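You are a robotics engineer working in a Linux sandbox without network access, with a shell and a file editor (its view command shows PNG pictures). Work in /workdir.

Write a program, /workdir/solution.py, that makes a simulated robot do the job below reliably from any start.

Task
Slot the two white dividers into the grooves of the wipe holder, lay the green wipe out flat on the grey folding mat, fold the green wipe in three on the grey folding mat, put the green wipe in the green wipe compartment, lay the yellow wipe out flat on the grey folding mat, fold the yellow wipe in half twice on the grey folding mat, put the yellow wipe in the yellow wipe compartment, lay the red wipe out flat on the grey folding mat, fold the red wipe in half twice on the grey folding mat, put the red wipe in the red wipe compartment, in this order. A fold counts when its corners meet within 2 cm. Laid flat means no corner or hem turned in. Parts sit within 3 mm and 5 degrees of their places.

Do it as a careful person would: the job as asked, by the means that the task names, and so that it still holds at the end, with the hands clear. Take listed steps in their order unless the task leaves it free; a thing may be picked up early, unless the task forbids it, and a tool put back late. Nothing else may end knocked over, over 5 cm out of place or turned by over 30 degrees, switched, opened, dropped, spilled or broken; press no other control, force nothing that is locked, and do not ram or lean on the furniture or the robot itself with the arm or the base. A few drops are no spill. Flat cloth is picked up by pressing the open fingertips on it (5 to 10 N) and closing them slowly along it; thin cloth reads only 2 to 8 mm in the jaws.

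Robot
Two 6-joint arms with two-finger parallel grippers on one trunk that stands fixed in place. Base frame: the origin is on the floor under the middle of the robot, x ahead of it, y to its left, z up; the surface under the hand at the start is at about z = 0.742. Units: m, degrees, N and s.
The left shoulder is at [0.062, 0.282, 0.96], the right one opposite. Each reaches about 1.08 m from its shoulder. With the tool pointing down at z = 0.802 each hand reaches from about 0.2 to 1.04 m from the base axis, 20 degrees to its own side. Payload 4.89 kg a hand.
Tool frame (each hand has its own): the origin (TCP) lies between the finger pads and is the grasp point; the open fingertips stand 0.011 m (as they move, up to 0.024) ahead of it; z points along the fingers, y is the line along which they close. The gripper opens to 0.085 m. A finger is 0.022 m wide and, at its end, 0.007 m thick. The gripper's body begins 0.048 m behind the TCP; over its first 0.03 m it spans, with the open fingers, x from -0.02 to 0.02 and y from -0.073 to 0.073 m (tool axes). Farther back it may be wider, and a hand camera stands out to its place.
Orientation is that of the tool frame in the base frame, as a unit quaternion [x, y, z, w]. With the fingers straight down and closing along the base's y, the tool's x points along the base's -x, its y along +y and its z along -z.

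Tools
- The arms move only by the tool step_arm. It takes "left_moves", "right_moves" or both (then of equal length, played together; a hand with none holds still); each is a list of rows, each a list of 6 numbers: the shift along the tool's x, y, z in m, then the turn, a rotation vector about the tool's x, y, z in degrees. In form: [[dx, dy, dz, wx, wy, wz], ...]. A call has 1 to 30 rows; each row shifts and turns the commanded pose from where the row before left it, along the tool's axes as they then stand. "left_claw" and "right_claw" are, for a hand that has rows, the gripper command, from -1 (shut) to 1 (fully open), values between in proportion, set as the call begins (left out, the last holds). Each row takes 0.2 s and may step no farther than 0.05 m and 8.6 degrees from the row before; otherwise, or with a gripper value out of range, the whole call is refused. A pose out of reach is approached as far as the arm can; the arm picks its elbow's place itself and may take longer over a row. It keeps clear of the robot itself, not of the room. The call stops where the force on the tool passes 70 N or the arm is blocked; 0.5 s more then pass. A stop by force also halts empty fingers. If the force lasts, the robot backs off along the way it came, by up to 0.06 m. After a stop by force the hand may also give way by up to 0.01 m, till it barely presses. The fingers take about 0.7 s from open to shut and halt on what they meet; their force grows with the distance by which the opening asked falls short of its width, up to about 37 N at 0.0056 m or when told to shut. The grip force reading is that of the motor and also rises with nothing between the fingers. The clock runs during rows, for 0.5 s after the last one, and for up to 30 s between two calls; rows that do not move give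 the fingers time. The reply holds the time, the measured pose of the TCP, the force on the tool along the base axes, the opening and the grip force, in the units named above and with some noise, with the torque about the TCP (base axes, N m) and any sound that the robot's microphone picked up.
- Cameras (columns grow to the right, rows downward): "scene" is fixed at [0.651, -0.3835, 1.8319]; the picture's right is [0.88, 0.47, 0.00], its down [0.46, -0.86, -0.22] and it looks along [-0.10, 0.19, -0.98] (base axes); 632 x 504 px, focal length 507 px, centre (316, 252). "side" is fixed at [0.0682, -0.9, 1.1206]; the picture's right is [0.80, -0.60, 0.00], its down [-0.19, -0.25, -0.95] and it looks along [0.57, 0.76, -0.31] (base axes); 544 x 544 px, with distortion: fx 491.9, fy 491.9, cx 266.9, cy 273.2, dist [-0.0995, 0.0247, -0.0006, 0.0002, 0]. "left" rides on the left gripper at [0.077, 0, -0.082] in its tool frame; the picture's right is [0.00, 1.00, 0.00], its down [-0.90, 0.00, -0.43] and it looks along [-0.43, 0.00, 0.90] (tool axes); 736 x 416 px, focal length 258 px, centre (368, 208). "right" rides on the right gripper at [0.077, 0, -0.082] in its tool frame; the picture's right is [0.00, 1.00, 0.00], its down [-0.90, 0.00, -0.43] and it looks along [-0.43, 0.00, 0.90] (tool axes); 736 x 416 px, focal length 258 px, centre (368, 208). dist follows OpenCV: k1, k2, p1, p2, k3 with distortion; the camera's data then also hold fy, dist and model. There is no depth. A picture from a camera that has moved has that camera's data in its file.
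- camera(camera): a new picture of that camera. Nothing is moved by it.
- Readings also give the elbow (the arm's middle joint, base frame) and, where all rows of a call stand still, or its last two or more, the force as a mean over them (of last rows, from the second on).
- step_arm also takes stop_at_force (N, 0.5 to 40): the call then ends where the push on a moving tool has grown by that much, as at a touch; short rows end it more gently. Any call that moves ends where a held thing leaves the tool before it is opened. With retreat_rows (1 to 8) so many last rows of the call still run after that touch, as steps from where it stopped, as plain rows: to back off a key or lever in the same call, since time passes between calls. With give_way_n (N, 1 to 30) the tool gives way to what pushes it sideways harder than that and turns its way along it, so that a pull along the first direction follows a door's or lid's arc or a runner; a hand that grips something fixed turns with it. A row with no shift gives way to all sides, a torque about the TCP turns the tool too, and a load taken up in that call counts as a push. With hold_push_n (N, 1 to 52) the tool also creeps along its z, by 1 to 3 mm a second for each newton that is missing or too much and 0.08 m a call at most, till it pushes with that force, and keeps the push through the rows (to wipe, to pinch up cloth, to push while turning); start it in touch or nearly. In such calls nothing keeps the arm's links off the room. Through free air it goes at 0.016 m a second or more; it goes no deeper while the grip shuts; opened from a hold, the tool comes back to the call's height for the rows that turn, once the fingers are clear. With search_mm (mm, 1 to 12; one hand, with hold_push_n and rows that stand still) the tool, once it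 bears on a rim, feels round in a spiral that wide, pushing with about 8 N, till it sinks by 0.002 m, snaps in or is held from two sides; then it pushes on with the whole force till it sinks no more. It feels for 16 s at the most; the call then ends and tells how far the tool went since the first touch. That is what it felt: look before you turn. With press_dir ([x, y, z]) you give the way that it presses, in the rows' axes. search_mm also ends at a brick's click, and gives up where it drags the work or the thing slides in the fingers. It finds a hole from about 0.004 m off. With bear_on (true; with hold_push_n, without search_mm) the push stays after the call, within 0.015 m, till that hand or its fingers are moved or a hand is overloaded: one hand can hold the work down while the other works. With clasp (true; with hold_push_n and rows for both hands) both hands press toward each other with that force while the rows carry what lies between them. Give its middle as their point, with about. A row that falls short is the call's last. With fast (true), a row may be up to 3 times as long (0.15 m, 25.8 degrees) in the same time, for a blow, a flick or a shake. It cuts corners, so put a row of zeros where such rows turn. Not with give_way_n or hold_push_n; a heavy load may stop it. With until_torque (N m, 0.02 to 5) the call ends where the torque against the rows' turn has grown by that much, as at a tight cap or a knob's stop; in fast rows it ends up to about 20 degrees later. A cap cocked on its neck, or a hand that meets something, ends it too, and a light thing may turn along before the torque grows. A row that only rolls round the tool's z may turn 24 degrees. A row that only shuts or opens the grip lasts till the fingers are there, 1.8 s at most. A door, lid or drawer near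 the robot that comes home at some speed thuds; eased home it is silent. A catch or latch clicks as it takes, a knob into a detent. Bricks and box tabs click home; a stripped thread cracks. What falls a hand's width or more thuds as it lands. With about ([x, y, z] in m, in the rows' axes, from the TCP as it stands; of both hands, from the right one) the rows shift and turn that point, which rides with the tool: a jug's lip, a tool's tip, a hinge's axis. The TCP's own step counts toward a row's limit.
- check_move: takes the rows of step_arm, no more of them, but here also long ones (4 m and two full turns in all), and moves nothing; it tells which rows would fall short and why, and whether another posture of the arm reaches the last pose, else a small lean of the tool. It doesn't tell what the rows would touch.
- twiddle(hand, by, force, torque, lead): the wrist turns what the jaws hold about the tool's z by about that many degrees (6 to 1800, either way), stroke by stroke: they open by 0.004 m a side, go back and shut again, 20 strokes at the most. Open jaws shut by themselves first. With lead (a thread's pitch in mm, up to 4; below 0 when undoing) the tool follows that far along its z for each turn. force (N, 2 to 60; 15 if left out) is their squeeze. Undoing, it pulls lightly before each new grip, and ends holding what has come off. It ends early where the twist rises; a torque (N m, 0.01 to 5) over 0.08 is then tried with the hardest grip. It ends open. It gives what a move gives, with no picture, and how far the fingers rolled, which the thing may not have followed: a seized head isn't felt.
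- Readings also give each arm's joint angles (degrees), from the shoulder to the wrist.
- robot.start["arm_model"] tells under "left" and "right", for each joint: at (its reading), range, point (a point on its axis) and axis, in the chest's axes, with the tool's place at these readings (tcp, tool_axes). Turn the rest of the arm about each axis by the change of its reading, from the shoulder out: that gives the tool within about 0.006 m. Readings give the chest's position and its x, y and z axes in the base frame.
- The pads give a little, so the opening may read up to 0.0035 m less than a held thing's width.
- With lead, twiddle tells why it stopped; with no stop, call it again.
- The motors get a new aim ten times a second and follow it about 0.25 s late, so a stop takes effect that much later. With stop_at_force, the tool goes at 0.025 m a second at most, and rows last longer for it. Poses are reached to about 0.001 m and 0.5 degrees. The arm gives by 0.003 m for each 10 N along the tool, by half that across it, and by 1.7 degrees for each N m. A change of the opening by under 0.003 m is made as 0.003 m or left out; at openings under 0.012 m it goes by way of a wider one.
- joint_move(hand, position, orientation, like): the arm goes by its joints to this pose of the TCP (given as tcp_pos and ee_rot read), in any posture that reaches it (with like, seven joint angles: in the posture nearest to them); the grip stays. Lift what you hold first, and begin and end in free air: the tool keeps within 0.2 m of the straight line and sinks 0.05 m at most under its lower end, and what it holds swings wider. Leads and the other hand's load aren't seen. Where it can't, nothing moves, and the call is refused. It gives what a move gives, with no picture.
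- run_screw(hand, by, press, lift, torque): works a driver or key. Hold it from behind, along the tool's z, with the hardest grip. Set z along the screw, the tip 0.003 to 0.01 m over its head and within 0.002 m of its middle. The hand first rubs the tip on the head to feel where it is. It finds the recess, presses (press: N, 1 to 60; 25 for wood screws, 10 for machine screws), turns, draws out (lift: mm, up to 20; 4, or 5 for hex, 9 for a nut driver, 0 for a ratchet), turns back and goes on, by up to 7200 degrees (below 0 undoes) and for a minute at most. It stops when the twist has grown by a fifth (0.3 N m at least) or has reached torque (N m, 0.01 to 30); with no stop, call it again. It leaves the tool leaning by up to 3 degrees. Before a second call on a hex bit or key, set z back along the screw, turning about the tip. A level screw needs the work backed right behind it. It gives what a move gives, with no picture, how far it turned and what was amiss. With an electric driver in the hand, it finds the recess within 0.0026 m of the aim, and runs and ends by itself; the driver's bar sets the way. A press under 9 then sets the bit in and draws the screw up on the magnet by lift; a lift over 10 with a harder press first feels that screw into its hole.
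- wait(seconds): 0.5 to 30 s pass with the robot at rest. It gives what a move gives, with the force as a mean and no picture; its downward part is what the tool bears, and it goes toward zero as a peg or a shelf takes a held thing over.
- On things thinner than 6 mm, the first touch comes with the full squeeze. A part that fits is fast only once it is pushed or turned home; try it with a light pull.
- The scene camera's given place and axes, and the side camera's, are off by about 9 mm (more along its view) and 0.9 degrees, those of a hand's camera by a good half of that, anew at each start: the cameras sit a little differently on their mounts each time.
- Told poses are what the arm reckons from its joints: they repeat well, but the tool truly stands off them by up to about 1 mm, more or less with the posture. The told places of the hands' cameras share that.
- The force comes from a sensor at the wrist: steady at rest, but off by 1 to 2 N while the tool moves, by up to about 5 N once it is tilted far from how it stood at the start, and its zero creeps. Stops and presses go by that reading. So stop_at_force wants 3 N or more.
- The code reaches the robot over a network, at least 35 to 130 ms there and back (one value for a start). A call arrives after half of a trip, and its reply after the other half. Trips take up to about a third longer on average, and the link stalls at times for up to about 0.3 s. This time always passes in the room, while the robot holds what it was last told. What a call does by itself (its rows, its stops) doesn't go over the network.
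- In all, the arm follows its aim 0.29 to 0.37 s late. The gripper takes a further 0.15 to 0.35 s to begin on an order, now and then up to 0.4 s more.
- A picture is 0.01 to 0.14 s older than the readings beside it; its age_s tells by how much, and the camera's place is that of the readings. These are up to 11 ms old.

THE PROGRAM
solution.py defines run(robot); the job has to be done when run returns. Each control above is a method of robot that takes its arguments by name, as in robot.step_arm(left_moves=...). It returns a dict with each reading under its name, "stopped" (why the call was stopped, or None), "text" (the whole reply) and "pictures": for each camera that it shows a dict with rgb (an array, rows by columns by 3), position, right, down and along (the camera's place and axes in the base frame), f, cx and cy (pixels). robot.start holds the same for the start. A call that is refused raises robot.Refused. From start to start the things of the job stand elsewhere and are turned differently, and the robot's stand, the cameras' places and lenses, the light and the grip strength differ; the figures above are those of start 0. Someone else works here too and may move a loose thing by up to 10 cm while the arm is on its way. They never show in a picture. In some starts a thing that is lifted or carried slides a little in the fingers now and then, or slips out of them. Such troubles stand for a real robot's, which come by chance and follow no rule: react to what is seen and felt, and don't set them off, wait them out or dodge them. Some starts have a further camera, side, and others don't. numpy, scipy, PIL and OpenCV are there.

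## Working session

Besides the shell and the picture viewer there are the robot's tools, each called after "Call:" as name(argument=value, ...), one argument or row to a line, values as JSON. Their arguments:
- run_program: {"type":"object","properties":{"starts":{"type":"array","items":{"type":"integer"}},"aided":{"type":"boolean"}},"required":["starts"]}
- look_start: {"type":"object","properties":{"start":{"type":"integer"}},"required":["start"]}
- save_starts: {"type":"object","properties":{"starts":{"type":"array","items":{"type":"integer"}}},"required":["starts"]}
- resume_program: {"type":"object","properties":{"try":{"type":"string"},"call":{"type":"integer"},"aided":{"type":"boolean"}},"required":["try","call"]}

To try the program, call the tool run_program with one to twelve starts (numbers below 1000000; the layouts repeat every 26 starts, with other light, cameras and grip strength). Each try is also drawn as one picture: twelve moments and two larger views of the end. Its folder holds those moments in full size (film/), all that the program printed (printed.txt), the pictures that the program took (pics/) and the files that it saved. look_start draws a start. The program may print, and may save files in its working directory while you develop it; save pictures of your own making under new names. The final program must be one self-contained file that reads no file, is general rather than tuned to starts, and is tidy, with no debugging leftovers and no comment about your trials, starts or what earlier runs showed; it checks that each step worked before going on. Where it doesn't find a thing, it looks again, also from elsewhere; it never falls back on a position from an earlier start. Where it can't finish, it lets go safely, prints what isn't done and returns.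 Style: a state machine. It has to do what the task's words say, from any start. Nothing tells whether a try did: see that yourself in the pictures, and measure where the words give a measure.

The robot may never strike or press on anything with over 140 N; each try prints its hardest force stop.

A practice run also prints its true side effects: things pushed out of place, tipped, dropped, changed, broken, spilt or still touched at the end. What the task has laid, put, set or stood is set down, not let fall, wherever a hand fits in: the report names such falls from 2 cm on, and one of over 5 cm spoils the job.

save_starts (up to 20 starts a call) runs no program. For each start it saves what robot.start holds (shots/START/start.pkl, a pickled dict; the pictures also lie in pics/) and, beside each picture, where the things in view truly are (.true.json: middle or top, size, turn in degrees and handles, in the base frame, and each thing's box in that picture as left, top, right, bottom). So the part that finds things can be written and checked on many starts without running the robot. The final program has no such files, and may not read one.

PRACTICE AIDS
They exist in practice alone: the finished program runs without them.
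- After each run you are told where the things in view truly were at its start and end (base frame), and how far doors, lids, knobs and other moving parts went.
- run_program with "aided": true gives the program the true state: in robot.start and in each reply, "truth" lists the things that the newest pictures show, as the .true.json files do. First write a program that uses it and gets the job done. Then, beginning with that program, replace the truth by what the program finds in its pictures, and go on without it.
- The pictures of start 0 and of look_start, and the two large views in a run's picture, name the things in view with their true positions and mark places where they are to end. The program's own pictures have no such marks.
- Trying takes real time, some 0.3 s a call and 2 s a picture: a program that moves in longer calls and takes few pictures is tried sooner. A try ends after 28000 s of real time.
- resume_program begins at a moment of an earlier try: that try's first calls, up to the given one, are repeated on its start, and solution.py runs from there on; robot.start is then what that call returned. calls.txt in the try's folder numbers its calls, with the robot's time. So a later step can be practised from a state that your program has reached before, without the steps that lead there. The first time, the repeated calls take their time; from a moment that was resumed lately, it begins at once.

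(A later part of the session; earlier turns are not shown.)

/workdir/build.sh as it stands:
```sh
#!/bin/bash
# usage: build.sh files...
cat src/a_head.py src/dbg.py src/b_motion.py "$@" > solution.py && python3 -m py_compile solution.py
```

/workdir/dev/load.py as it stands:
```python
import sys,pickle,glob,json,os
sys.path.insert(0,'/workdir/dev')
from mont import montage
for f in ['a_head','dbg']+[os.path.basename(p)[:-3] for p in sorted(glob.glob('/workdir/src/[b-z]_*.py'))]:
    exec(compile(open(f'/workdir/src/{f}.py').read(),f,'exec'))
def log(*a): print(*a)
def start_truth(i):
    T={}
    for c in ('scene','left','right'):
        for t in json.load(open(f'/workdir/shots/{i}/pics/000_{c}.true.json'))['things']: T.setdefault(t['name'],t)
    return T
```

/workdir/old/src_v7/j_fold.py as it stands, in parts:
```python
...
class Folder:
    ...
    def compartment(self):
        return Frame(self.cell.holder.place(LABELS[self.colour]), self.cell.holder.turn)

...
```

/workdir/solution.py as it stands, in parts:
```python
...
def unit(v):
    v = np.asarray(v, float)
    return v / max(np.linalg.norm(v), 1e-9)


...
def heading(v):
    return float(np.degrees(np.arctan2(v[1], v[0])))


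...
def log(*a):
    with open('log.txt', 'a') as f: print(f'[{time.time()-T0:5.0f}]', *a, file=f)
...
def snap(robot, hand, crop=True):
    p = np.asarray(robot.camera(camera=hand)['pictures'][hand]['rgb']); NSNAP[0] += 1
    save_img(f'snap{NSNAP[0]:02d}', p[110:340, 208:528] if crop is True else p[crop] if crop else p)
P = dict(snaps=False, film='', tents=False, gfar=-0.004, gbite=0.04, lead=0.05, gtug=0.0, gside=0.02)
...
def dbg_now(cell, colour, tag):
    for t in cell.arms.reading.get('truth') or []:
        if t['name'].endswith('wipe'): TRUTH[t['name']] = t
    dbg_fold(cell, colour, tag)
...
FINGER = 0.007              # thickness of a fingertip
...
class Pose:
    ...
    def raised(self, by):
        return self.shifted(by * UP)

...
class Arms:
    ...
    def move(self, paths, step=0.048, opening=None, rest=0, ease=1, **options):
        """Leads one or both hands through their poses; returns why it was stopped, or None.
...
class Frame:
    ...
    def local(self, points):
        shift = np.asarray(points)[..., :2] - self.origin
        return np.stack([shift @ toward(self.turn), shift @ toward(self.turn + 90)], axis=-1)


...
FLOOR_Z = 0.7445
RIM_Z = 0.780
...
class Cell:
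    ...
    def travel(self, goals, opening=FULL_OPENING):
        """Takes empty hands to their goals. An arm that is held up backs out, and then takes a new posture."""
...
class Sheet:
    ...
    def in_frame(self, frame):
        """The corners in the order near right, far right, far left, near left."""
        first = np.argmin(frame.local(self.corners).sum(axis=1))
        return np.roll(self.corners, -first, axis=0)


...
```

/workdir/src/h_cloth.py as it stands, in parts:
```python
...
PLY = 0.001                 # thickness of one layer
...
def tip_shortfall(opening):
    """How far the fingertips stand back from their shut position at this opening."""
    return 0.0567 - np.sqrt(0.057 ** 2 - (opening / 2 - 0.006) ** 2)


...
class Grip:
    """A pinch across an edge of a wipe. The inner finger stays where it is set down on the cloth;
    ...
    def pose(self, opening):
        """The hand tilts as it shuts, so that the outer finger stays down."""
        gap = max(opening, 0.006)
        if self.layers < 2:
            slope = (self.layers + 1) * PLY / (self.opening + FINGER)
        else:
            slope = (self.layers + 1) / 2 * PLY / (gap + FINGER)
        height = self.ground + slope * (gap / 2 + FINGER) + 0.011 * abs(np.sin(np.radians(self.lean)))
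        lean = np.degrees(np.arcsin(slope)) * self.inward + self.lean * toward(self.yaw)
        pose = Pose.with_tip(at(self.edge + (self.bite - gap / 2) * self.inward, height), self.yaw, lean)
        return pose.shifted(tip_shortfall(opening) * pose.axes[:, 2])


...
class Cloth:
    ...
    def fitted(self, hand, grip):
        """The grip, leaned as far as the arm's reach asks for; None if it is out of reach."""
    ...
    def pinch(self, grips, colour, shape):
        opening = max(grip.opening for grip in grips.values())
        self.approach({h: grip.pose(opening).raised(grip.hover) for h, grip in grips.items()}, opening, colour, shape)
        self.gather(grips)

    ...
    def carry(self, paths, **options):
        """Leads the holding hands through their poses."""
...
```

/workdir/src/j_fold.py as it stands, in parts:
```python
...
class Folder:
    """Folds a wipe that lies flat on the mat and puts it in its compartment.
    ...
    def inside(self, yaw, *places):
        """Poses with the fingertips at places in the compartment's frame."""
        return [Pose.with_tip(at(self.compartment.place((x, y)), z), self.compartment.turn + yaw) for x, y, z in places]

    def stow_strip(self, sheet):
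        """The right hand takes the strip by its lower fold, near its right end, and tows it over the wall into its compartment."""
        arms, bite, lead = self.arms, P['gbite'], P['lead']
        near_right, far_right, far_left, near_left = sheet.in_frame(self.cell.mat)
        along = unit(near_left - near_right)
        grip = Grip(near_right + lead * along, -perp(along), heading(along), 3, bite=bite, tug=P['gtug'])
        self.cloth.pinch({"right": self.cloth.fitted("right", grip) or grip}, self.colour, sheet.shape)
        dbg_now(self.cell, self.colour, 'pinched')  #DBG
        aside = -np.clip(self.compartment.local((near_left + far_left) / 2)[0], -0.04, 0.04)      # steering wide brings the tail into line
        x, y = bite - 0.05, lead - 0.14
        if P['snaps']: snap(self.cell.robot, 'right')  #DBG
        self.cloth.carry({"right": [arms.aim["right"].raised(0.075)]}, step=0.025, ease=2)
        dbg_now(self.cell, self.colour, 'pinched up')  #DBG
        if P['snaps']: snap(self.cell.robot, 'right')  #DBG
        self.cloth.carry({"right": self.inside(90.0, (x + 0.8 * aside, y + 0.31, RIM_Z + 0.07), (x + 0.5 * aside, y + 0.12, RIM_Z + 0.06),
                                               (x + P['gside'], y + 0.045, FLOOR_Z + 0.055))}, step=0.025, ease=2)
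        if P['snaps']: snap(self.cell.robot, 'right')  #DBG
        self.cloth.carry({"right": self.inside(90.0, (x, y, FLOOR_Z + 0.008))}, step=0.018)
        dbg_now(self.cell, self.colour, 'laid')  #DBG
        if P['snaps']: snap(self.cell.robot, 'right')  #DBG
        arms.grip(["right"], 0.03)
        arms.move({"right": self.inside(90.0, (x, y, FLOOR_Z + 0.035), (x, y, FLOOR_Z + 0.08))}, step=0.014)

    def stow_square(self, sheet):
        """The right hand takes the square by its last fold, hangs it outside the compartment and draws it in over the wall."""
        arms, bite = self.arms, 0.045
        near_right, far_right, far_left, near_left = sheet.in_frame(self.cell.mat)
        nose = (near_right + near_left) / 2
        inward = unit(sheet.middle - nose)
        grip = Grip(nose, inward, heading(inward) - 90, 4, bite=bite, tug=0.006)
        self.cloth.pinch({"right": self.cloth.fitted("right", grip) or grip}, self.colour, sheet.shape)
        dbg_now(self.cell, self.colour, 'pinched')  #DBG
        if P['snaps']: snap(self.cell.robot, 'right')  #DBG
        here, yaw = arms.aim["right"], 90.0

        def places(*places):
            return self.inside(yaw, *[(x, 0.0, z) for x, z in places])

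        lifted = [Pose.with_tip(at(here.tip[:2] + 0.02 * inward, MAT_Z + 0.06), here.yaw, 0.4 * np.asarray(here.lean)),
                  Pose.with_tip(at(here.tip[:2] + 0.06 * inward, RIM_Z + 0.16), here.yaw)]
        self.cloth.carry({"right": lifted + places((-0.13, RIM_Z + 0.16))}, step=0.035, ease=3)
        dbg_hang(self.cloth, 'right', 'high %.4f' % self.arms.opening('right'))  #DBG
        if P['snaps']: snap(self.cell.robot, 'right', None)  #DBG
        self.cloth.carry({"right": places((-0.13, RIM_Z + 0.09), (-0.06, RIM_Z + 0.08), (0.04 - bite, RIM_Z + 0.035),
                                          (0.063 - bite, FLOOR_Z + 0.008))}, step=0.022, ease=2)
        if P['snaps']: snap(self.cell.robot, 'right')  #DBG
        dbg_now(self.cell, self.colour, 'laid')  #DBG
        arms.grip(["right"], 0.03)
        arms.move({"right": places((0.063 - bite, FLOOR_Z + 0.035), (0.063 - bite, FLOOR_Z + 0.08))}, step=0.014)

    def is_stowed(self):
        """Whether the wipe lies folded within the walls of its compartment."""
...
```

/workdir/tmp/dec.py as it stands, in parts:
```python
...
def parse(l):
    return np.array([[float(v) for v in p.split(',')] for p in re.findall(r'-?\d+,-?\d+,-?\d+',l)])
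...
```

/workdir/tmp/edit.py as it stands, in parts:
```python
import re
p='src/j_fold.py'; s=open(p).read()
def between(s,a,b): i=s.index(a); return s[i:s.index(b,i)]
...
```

View /workdir/tmp/v1.png

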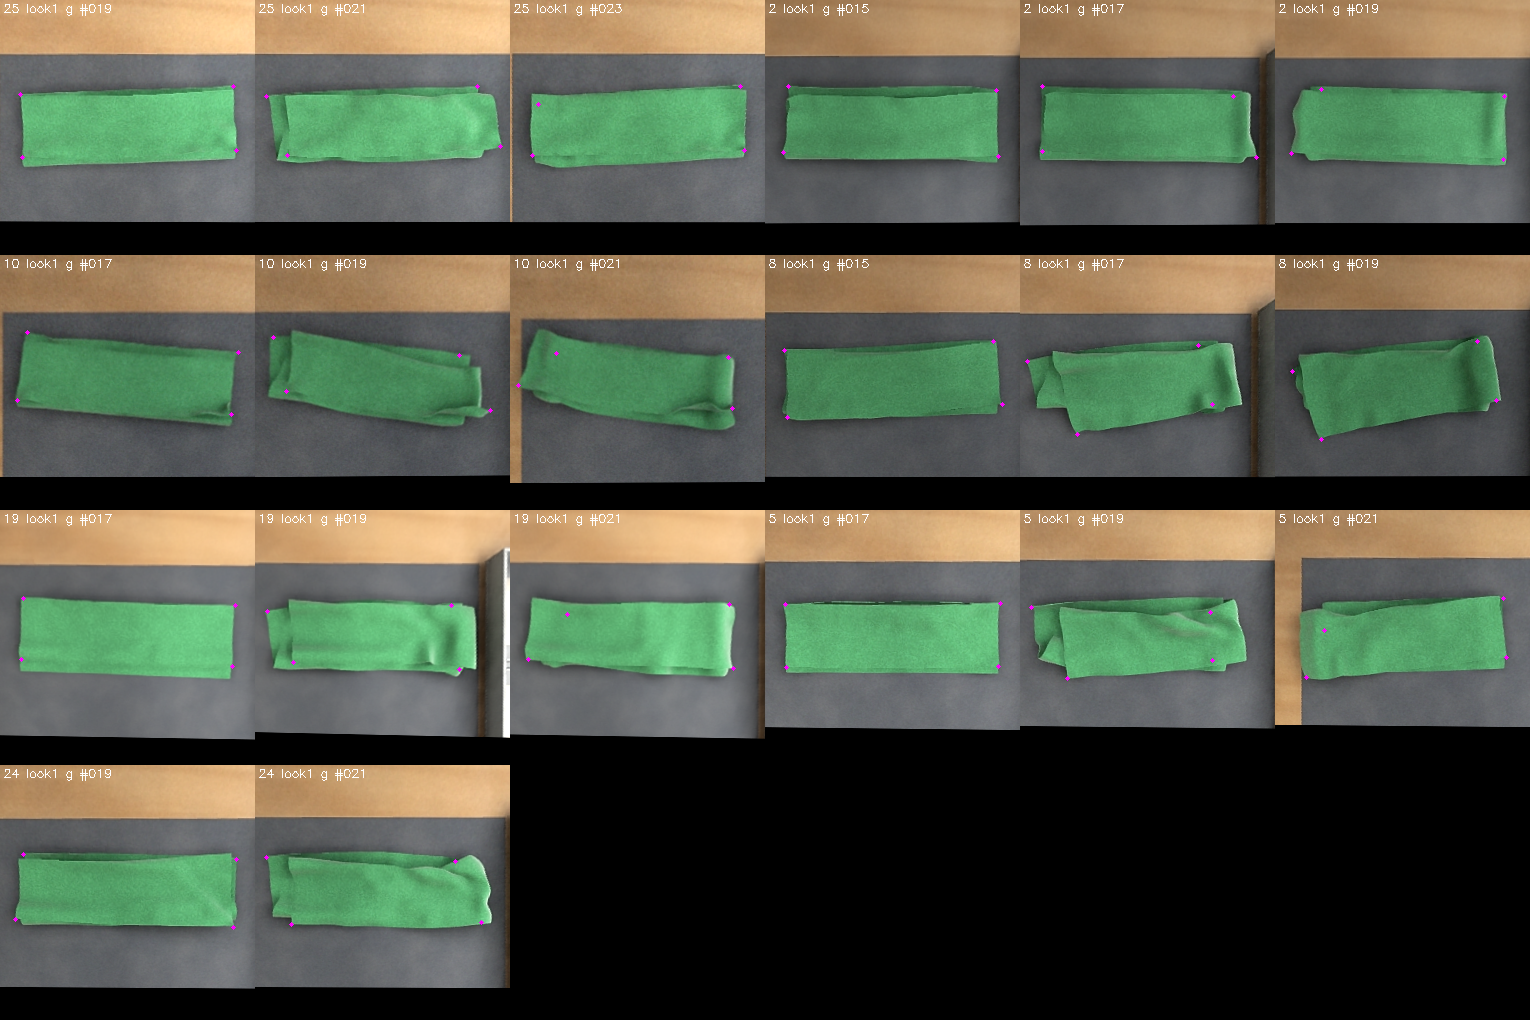

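View /workdir/tmp/v2.png

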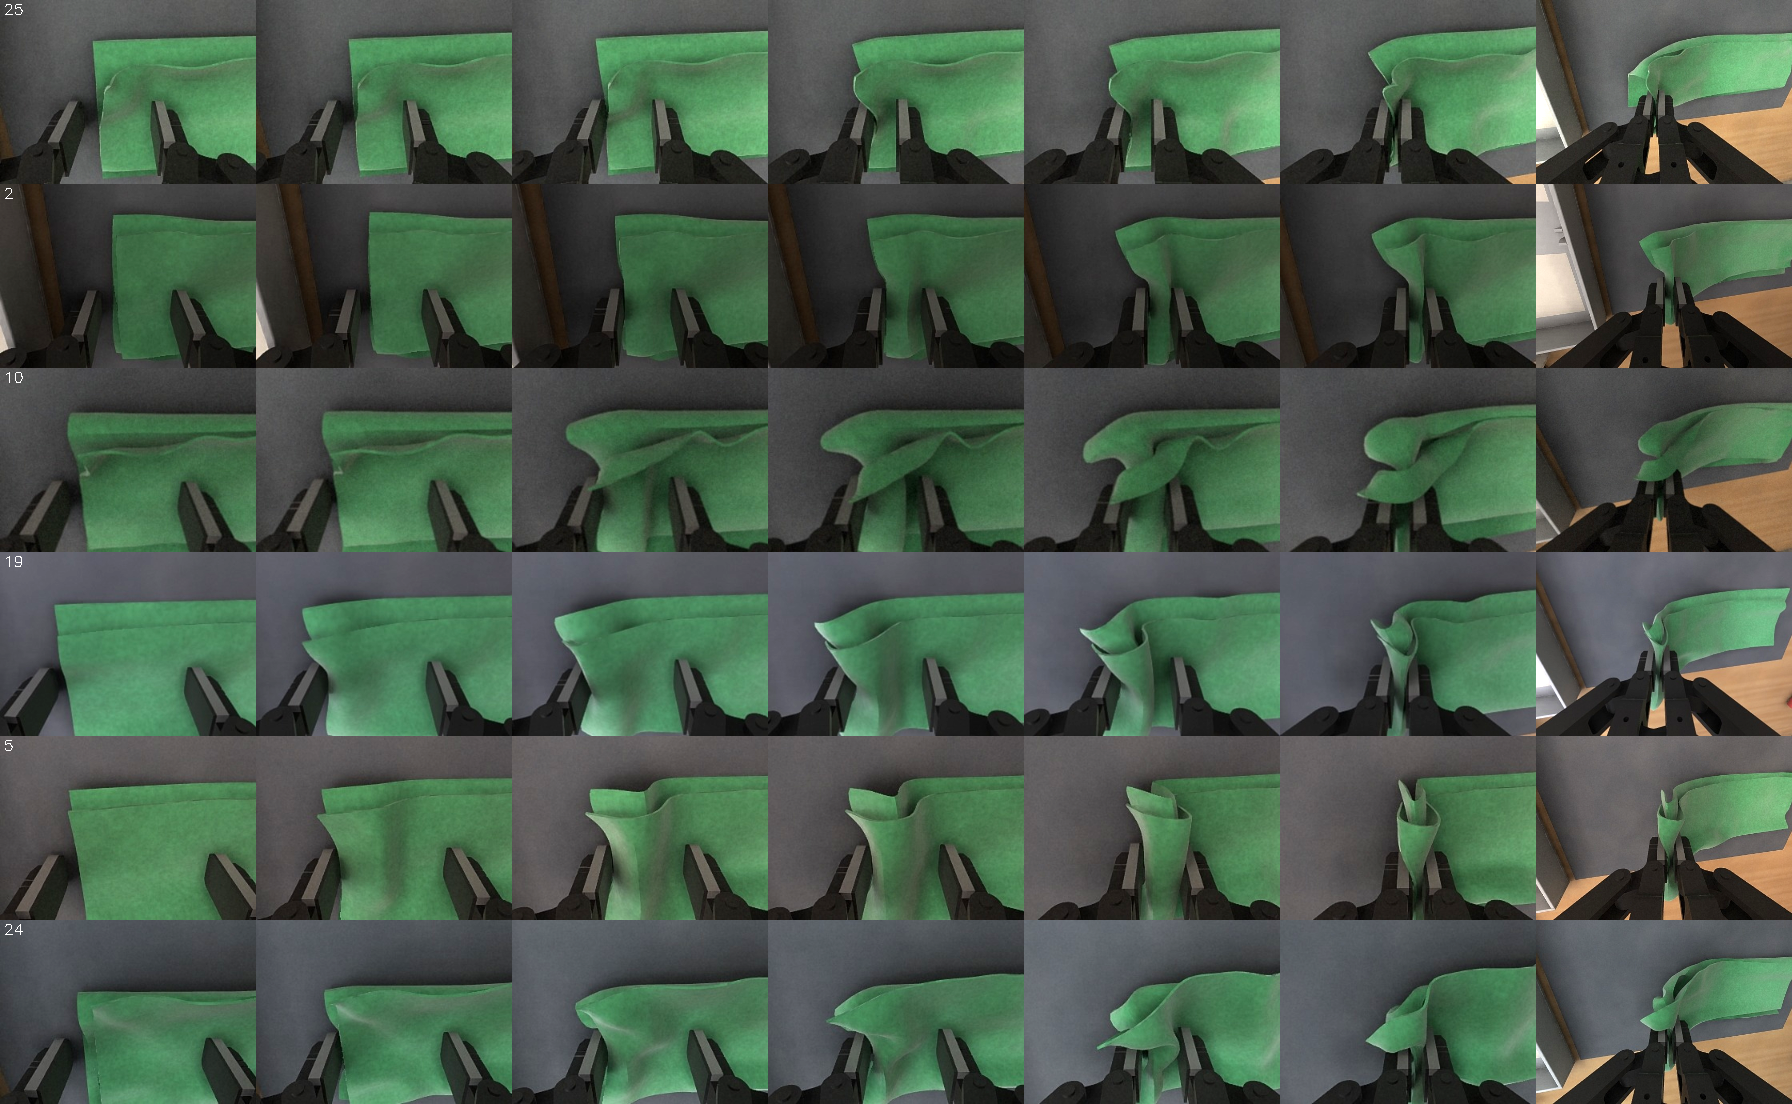

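```bash
cd /workdir; for k in 0 7 3 18 22; do echo "== $k"; grep -hE "STATE (SPREAD|DRAW|STROKE|FOLD)|SHEET|FAILED|CHOICE|TRUE look0" runs/127_start$k/log.txt | cut -c9-150; done; N=7 python3 dev/pick.py 127 'look0 g' 0.2 7 0.6 0 7 3 18 22
```

```text
== 0
TRUE look0 g 0.29 288,116,0 221,173,12 237,-20,0 343,22,2 
SHEET [151. 168. 101. 211.] miss [ 9. 40.  3. -0.] dent [28. 19.  4. 15.] 16 False
STATE DRAW_OUT ['green'] 15
CHOICE 1.37 [('l', array([ 0.19 , -0.003]), -94, 2)]
TRUE look0 g 0.37 -76,-46,1 -93,71,6 127,138,1 13,-5,30 
SHEET [221. 370.  95. 165.] miss [ 5. 59. 12. 20.] dent [27. 13. 12.  8.] 106 False
CHOICE 0.02 [('l', array([0.062, 0.183]), -174, 1), ('r', array([-0.074, -0.035]), 74, 1)]
STATE SPREAD ['green'] 41
TRUE look0 g 0.47 137,-119,7 -17,95,7 164,230,0 -34,75,5 max2d 26 3d 26
SHEET [246. 369.  92. 189.] miss [ 8. 12. 19.  6.] dent [10. 22. 12.  6.] 59 False
CHOICE 0.36 [('l', array([0.103, 0.215]), -135, 1), ('r', array([-0.024,  0.088]), 45, 1)]
STATE SPREAD ['green'] 72
TRUE look0 g 0.45 -77,-140,5 142,-68,1 157,153,6 176,-82,3 max2d 37 3d 37
SHEET [286.  68. 216. 439.] miss [29.  6.  6. 39.] dent [ 1.  4. 28. 18.] 14 True
CHOICE 0.13 [('l', array([ 0.158, -0.095]), -169, 1), ('r', array([-0.054, -0.136]), 11, 1)]
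STATE SPREAD ['green'] 102
TRUE look0 g 0.91 154,-113,12 -111,-131,3 -142,138,1 131,141,9 
SHEET [280. 253. 260. 274.] miss [ 7.  4. -4.  2.] dent [1. 1. 6. 1.] 14 True
CHOICE 2.45 [('l', array([-0.144,  0.122]), -85, 1), ('r', array([-0.116, -0.116]), 97, 1)]
STATE SPREAD ['green'] 131
== 7
TRUE look0 g 0.3 293,120,0 221,172,26 214,-13,0 319,-25,2 
SHEET [138. 171.  99. 180.] miss [ 7. 10. 14.  3.] dent [10.  3.  6. 16.] 28 False
STATE DRAW_OUT ['green'] 15
CHOICE 0.64 [('l', array([0.194, 0.026]), -116, 2)]
TRUE look0 g 0.35 -98,-66,6 -113,62,17 152,109,5 5,-9,16 
SHEET [162. 342.  53. 241.] miss [-8. 19.  8.  9.] dent [ 3. 10.  4.  1.] 82 True
CHOICE 0.06 [('l', array([0.156, 0.14 ]), -97, 1), ('r', array([-0.032, -0.03 ]), 33, 1)]
STATE SPREAD ['green'] 52
TRUE look0 g 0.49 149,-186,4 -61,-30,4 158,101,1 -19,12,5 
SHEET [193. 334. 226. 200.] miss [112.   3.   0.  17.] dent [97.  4.  7. 89.] 74 True
CHOICE 0.09 [('l', array([0.122, 0.143]), -150, 1), ('r', array([-0.056, -0.017]), 55, 1)]
STATE SPREAD ['green'] 85
TRUE look0 g 0.66 -126,-58,1 130,-120,11 136,139,1 -21,152,5 
SHEET [293. 243. 136. 247.] miss [ 17.  10. -10.   0.] dent [ 1.  3.  1. 11.] 5 True
CHOICE 0.95 [('l', array([-0.028,  0.138]), -107, 1), ('r', array([-0.124, -0.041]), 71, 1)]
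STATE SPREAD ['green'] 125
== 3
TRUE look0 g 0.3 349,94,0 289,148,8 320,-36,0 396,-44,2 
SHEET [106. 167.  54. 196.] miss [-0. 17. -2. 16.] dent [13.  5. 12.  0.] 20 False
STATE DRAW_OUT ['green'] 16
CHOICE 1.02 [('l', array([0.372, 0.121]), -7, 2)]
TRUE look0 g 0.32 85,153,1 8,131,6 -70,38,1 47,29,1 
SHEET [116. 193. 148. 251.] miss [11.  6. 18. 37.] dent [ 5.  3. 15. 29.] 39 False
CHOICE 0.38 [('l', array([0.082, 0.217]), -132, 1), ('r', array([-0.067,  0.054]), 76, 1)]
STATE SPREAD ['green'] 43
TRUE look0 g 0.49 101,155,10 7,96,3 146,-135,2 -60,51,5 
SHEET [323. 549. 162. 249.] miss [ 10.  42. 188.  39.] dent [  6. 106. 165.  12.] 55 True
CHOICE 0.42 [('l', array([-0.048,  0.039]), -46, 1), ('r', array([ 0.11 , -0.124]), 134, 1)]
STATE SPREAD ['green'] 77
TRUE look0 g 0.81 -130,135,5 -95,-55,6 146,-120,11 143,134,5 
SHEET [237. 251. 238. 283.] miss [10.  4. -2.  9.] dent [4. 2. 2. 4.] 19 True
CHOICE 0.91 [('l', array([-0.132,  0.122]), -89, 1), ('r', array([-0.106, -0.079]), 99, 1)]
STATE SPREAD ['green'] 115
== 18
TRUE look0 g 0.27 298,169,1 229,218,18 278,38,0 257,28,2 max2d 23 3d 23
SHEET [ 75. 219. 138. 199.] miss [15. 11. 26.  7.] dent [ 4.  7.  9. 14.] 12 False
STATE DRAW_OUT ['green'] 15
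CHOICE 0.8 [('l', array([0.297, 0.21 ]), 14, 2)]
TRUE look0 g 0.39 111,168,11 7,124,4 -41,-4,1 40,-14,1 
SHEET [114. 264. 196. 201.] miss [11.  6. 45.  7.] dent [ 6. 10. 21.  6.] 108 False
CHOICE 0.57 [('l', array([-0.02 ,  0.167]), -73, 1), ('r', array([-0.043,  0.011]), 88, 1)]
STATE SPREAD ['green'] 50
TRUE look0 g 0.74 -64,170,4 149,46,5 138,-86,9 -123,-24,7 
SHEET [256. 225. 257. 241.] miss [ 6. 14. 14. 25.] dent [ 5. 10.  9.  2.] 2 False
CHOICE 0.32 [('l', array([-0.069,  0.152]), -107, 1), ('r', array([-0.119, -0.007]), 73, 1)]
STATE SPREAD ['green'] 83
TRUE look0 g 0.77 184,99,14 -75,159,3 -138,-67,1 133,-78,1 
SHEET [272. 228. 250. 245.] miss [13.  4. 14.  3.] dent [ 3. 11.  1.  6.] 54 False
CHOICE 1.16 [('l', array([-0.121, -0.071]), -11, 1), ('r', array([ 0.12, -0.09]), 179, 1)]
STATE SPREAD ['green'] 118
== 22
TRUE look0 g 0.34 297,90,0 231,141,10 258,-49,0 355,-53,2 
SHEET [140. 155. 152. 221.] miss [14.  3. 16. 10.] dent [ 9.  4.  5. 16.] 11 False
STATE DRAW_OUT ['green'] 15
CHOICE 0.77 [('l', array([ 0.243, -0.06 ]), -14, 2)]
TRUE look0 g 0.45 -37,-115,1 -81,16,2 132,151,6 -13,109,5 
SHEET [205. 372.  76. 260.] miss [ 7. 55. 16. 15.] dent [25. 13.  9. 12.] 88 False
CHOICE 0.09 [('l', array([0.018, 0.122]), -152, 1), ('r', array([-0.042, -0.099]), 103, 1)]
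STATE SPREAD ['green'] 49
TRUE look0 g 0.37 147,-114,8 14,116,8 98,186,7 171,122,1 
SHEET [228. 303.  17. 250.] miss [35.  3. 31. 45.] dent [22.  4. 42.  7.] 71 False
CHOICE 0.18 [('l', array([0.017, 0.1  ]), -74, 1), ('r', array([ 0.048, -0.007]), 106, 1)]
STATE SPREAD ['green'] 86
FAILED the wipe slipped from the fingers
TRUE look0 g 0.52 -59,90,4 147,190,9 -88,73,4 -77,-75,10 max2d 34 3d 34
SHEET [226. 232. 194. 303.] miss [ 0. 39. 20. 32.] dent [ 8. 20. 14.  8.] 191 False
CHOICE 0.87 [('l', array([-0.107,  0.092]), -80, 1), ('r', array([-0.083, -0.061]), 106, 1)]
STATE SPREAD ['green'] 119
```

View /workdir/tmp/v.png

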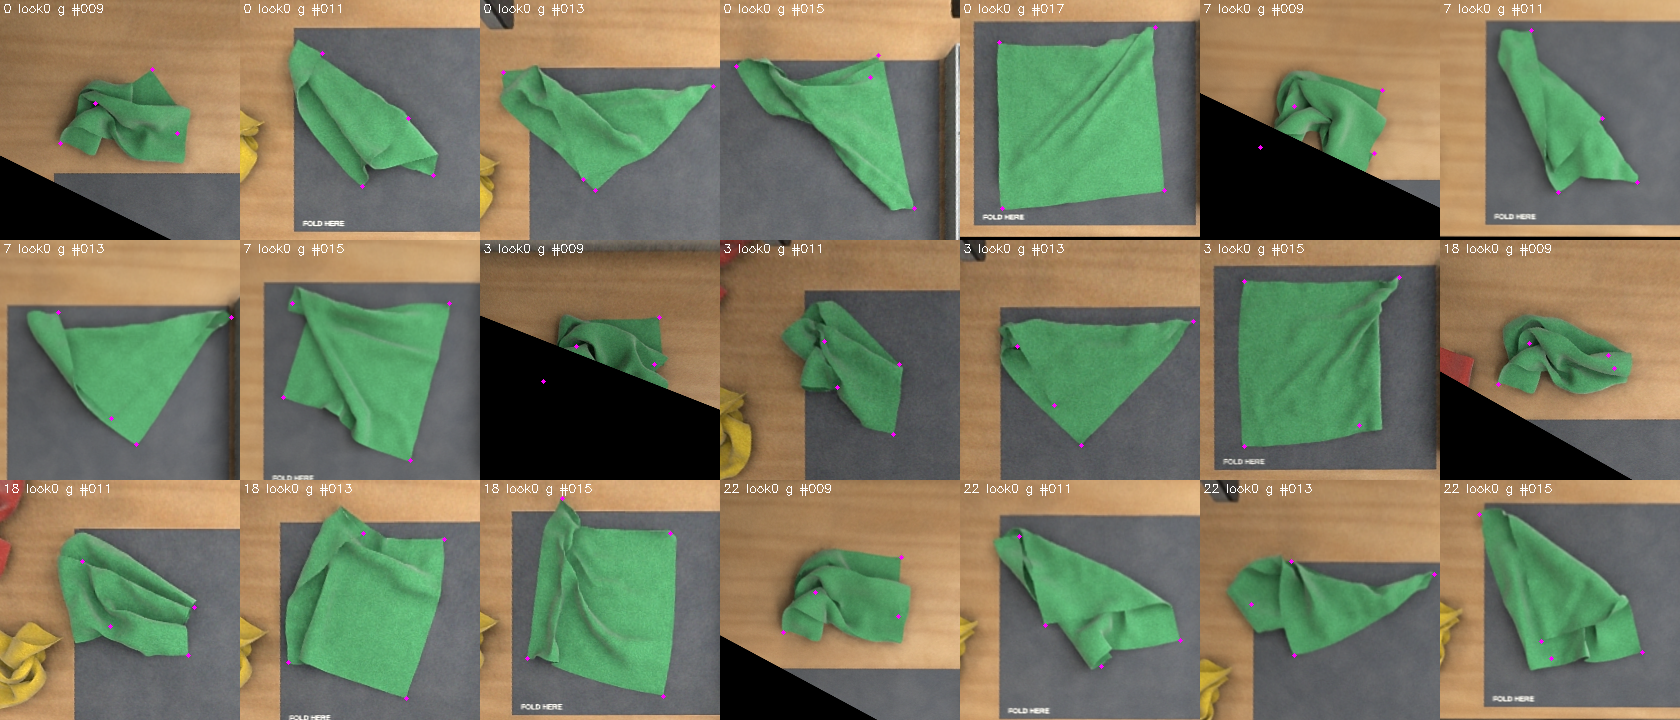

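```bash
cd /workdir; python3 - <<'E'
import re
p='src/h_cloth.py'; s=open(p).read()
s=s.replace('''        gap = max(opening, 0.006)
        if self.layers < 2:
            slope = (self.layers + 1) * PLY / (self.opening + FINGER)
        else:
            slope = (self.layers + 1) / 2 * PLY / (gap + FINGER)
''','''        gap = max(opening, 0.006)
        rise = (1.0, 2.0, 1.5, 3.5, 2.5)[self.layers] * PLY
        slope = rise / ((self.opening if self.layers < 2 else gap) + FINGER)
''')
open(p,'w').write(s)
p='src/j_fold.py'; s=open(p).read()
a=s.index('    def stow_strip'); b=s.index('    def stow_square')
s=s[:a]+'''    def stow_strip(self, sheet):
        """The right hand gathers the strip's right end, with a bite long enough for all three layers to buckle,
        and tows it over the wall into its compartment."""
        arms, bite = self.arms, P['gbite']
        near_right, far_right, far_left, near_left = sheet.in_frame(self.cell.mat)
        right, left = (near_right + far_right) / 2, (near_left + far_left) / 2
        grip = Grip(right, unit(left - right), heading(left - right) - 90, 3, bite=bite)
        self.cloth.pinch({"right": self.cloth.fitted("right", grip) or grip}, self.colour, sheet.shape)
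        aside = -np.clip(self.compartment.local(left)[0], -0.04, 0.04)      # steering wide brings the tail into line
        y = bite - 0.145
        if P['snaps']: snap(self.cell.robot, 'right')  #DBG
        self.cloth.carry({"right": [arms.aim["right"].raised(0.06)]}, step=0.025, ease=2)
        dbg_now(self.cell, self.colour, 'pinched up')  #DBG
        if P['snaps']: snap(self.cell.robot, 'right')  #DBG
        self.cloth.carry({"right": self.inside(0.0, (0.8 * aside, 0.21, RIM_Z + 0.05), (0.5 * aside, y + 0.10, RIM_Z + 0.045),
                                               (0.0, y + 0.045, RIM_Z + 0.005), (0.0, y, FLOOR_Z + 0.008))}, step=0.025, ease=2)
        dbg_now(self.cell, self.colour, 'laid')  #DBG
        if P['snaps']: snap(self.cell.robot, 'right')  #DBG
        arms.grip(["right"], 0.07)
        if P['snaps']: snap(self.cell.robot, 'right')  #DBG
        arms.move({"right": self.inside(0.0, (0.0, y - 0.01, FLOOR_Z + 0.03), (0.0, y - 0.01, FLOOR_Z + 0.08))}, step=0.014)

'''+s[b:]
open(p,'w').write(s)
E
cat > dev/e42.py <<'E'

_stow = Folder.stow_strip
def _s(self, sheet):
    _stow(self, sheet)
    log('OK?', self.is_stowed())
    arms, y = self.arms, P['gbite'] * 0.62 - 0.145
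    if P['pat'] == 'shut':
        self.cell.travel({'right': self.inside(0.0, (0.0, y + 0.012, FLOOR_Z + 0.06))[0]}, opening=0.0)
        arms.move({'right': self.inside(0.0, (0.0, y + 0.006, FLOOR_Z + 0.028), (0.0, y - 0.002, FLOOR_Z + 0.015), (0.0, y - 0.005, FLOOR_Z + 0.004))}, step=0.01, rest=1)
        snap(self.cell.robot, 'right')
        arms.move({'right': arms.aim['right'].raised(0.06)}, step=0.025)
    else:
        self.cell.travel({'right': self.inside(90.0, (0.0, y + 0.012, FLOOR_Z + 0.06))[0]}, opening=0.05)
        d = tip_shortfall(0.05)
        arms.move({'right': self.inside(90.0, (0.0, y + 0.006, FLOOR_Z + 0.028 - d), (0.0, y - 0.002, FLOOR_Z + 0.015 - d), (0.0, y - 0.005, FLOOR_Z + 0.004 - d))}, step=0.01, rest=1)
        snap(self.cell.robot, 'right')
        arms.move({'right': arms.aim['right'].raised(0.06)}, step=0.025)
Folder.stow_strip = _s
E
cat > dev/plan.py <<'E'
V = [dict(gbite=0.055, pat='shut'), dict(gbite=0.072, pat='shut'), dict(gbite=0.055, pat='open'), dict(gbite=0.072, pat='open')]
PLAN = {k: (['green'], dict(until=175, lenient=True, snaps=True, gfar=0.0, **V[i % 4])) for i, k in enumerate((25, 22, 8, 2, 10, 19, 0, 3, 5, 7, 18, 24))}
E
./build.sh src/[c-k]_*.py dev/plan.py dev/one.py dev/e42.py; python3 -c "import ast;ast.parse(open('solution.py').read())"
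```

```text
(no output)
```

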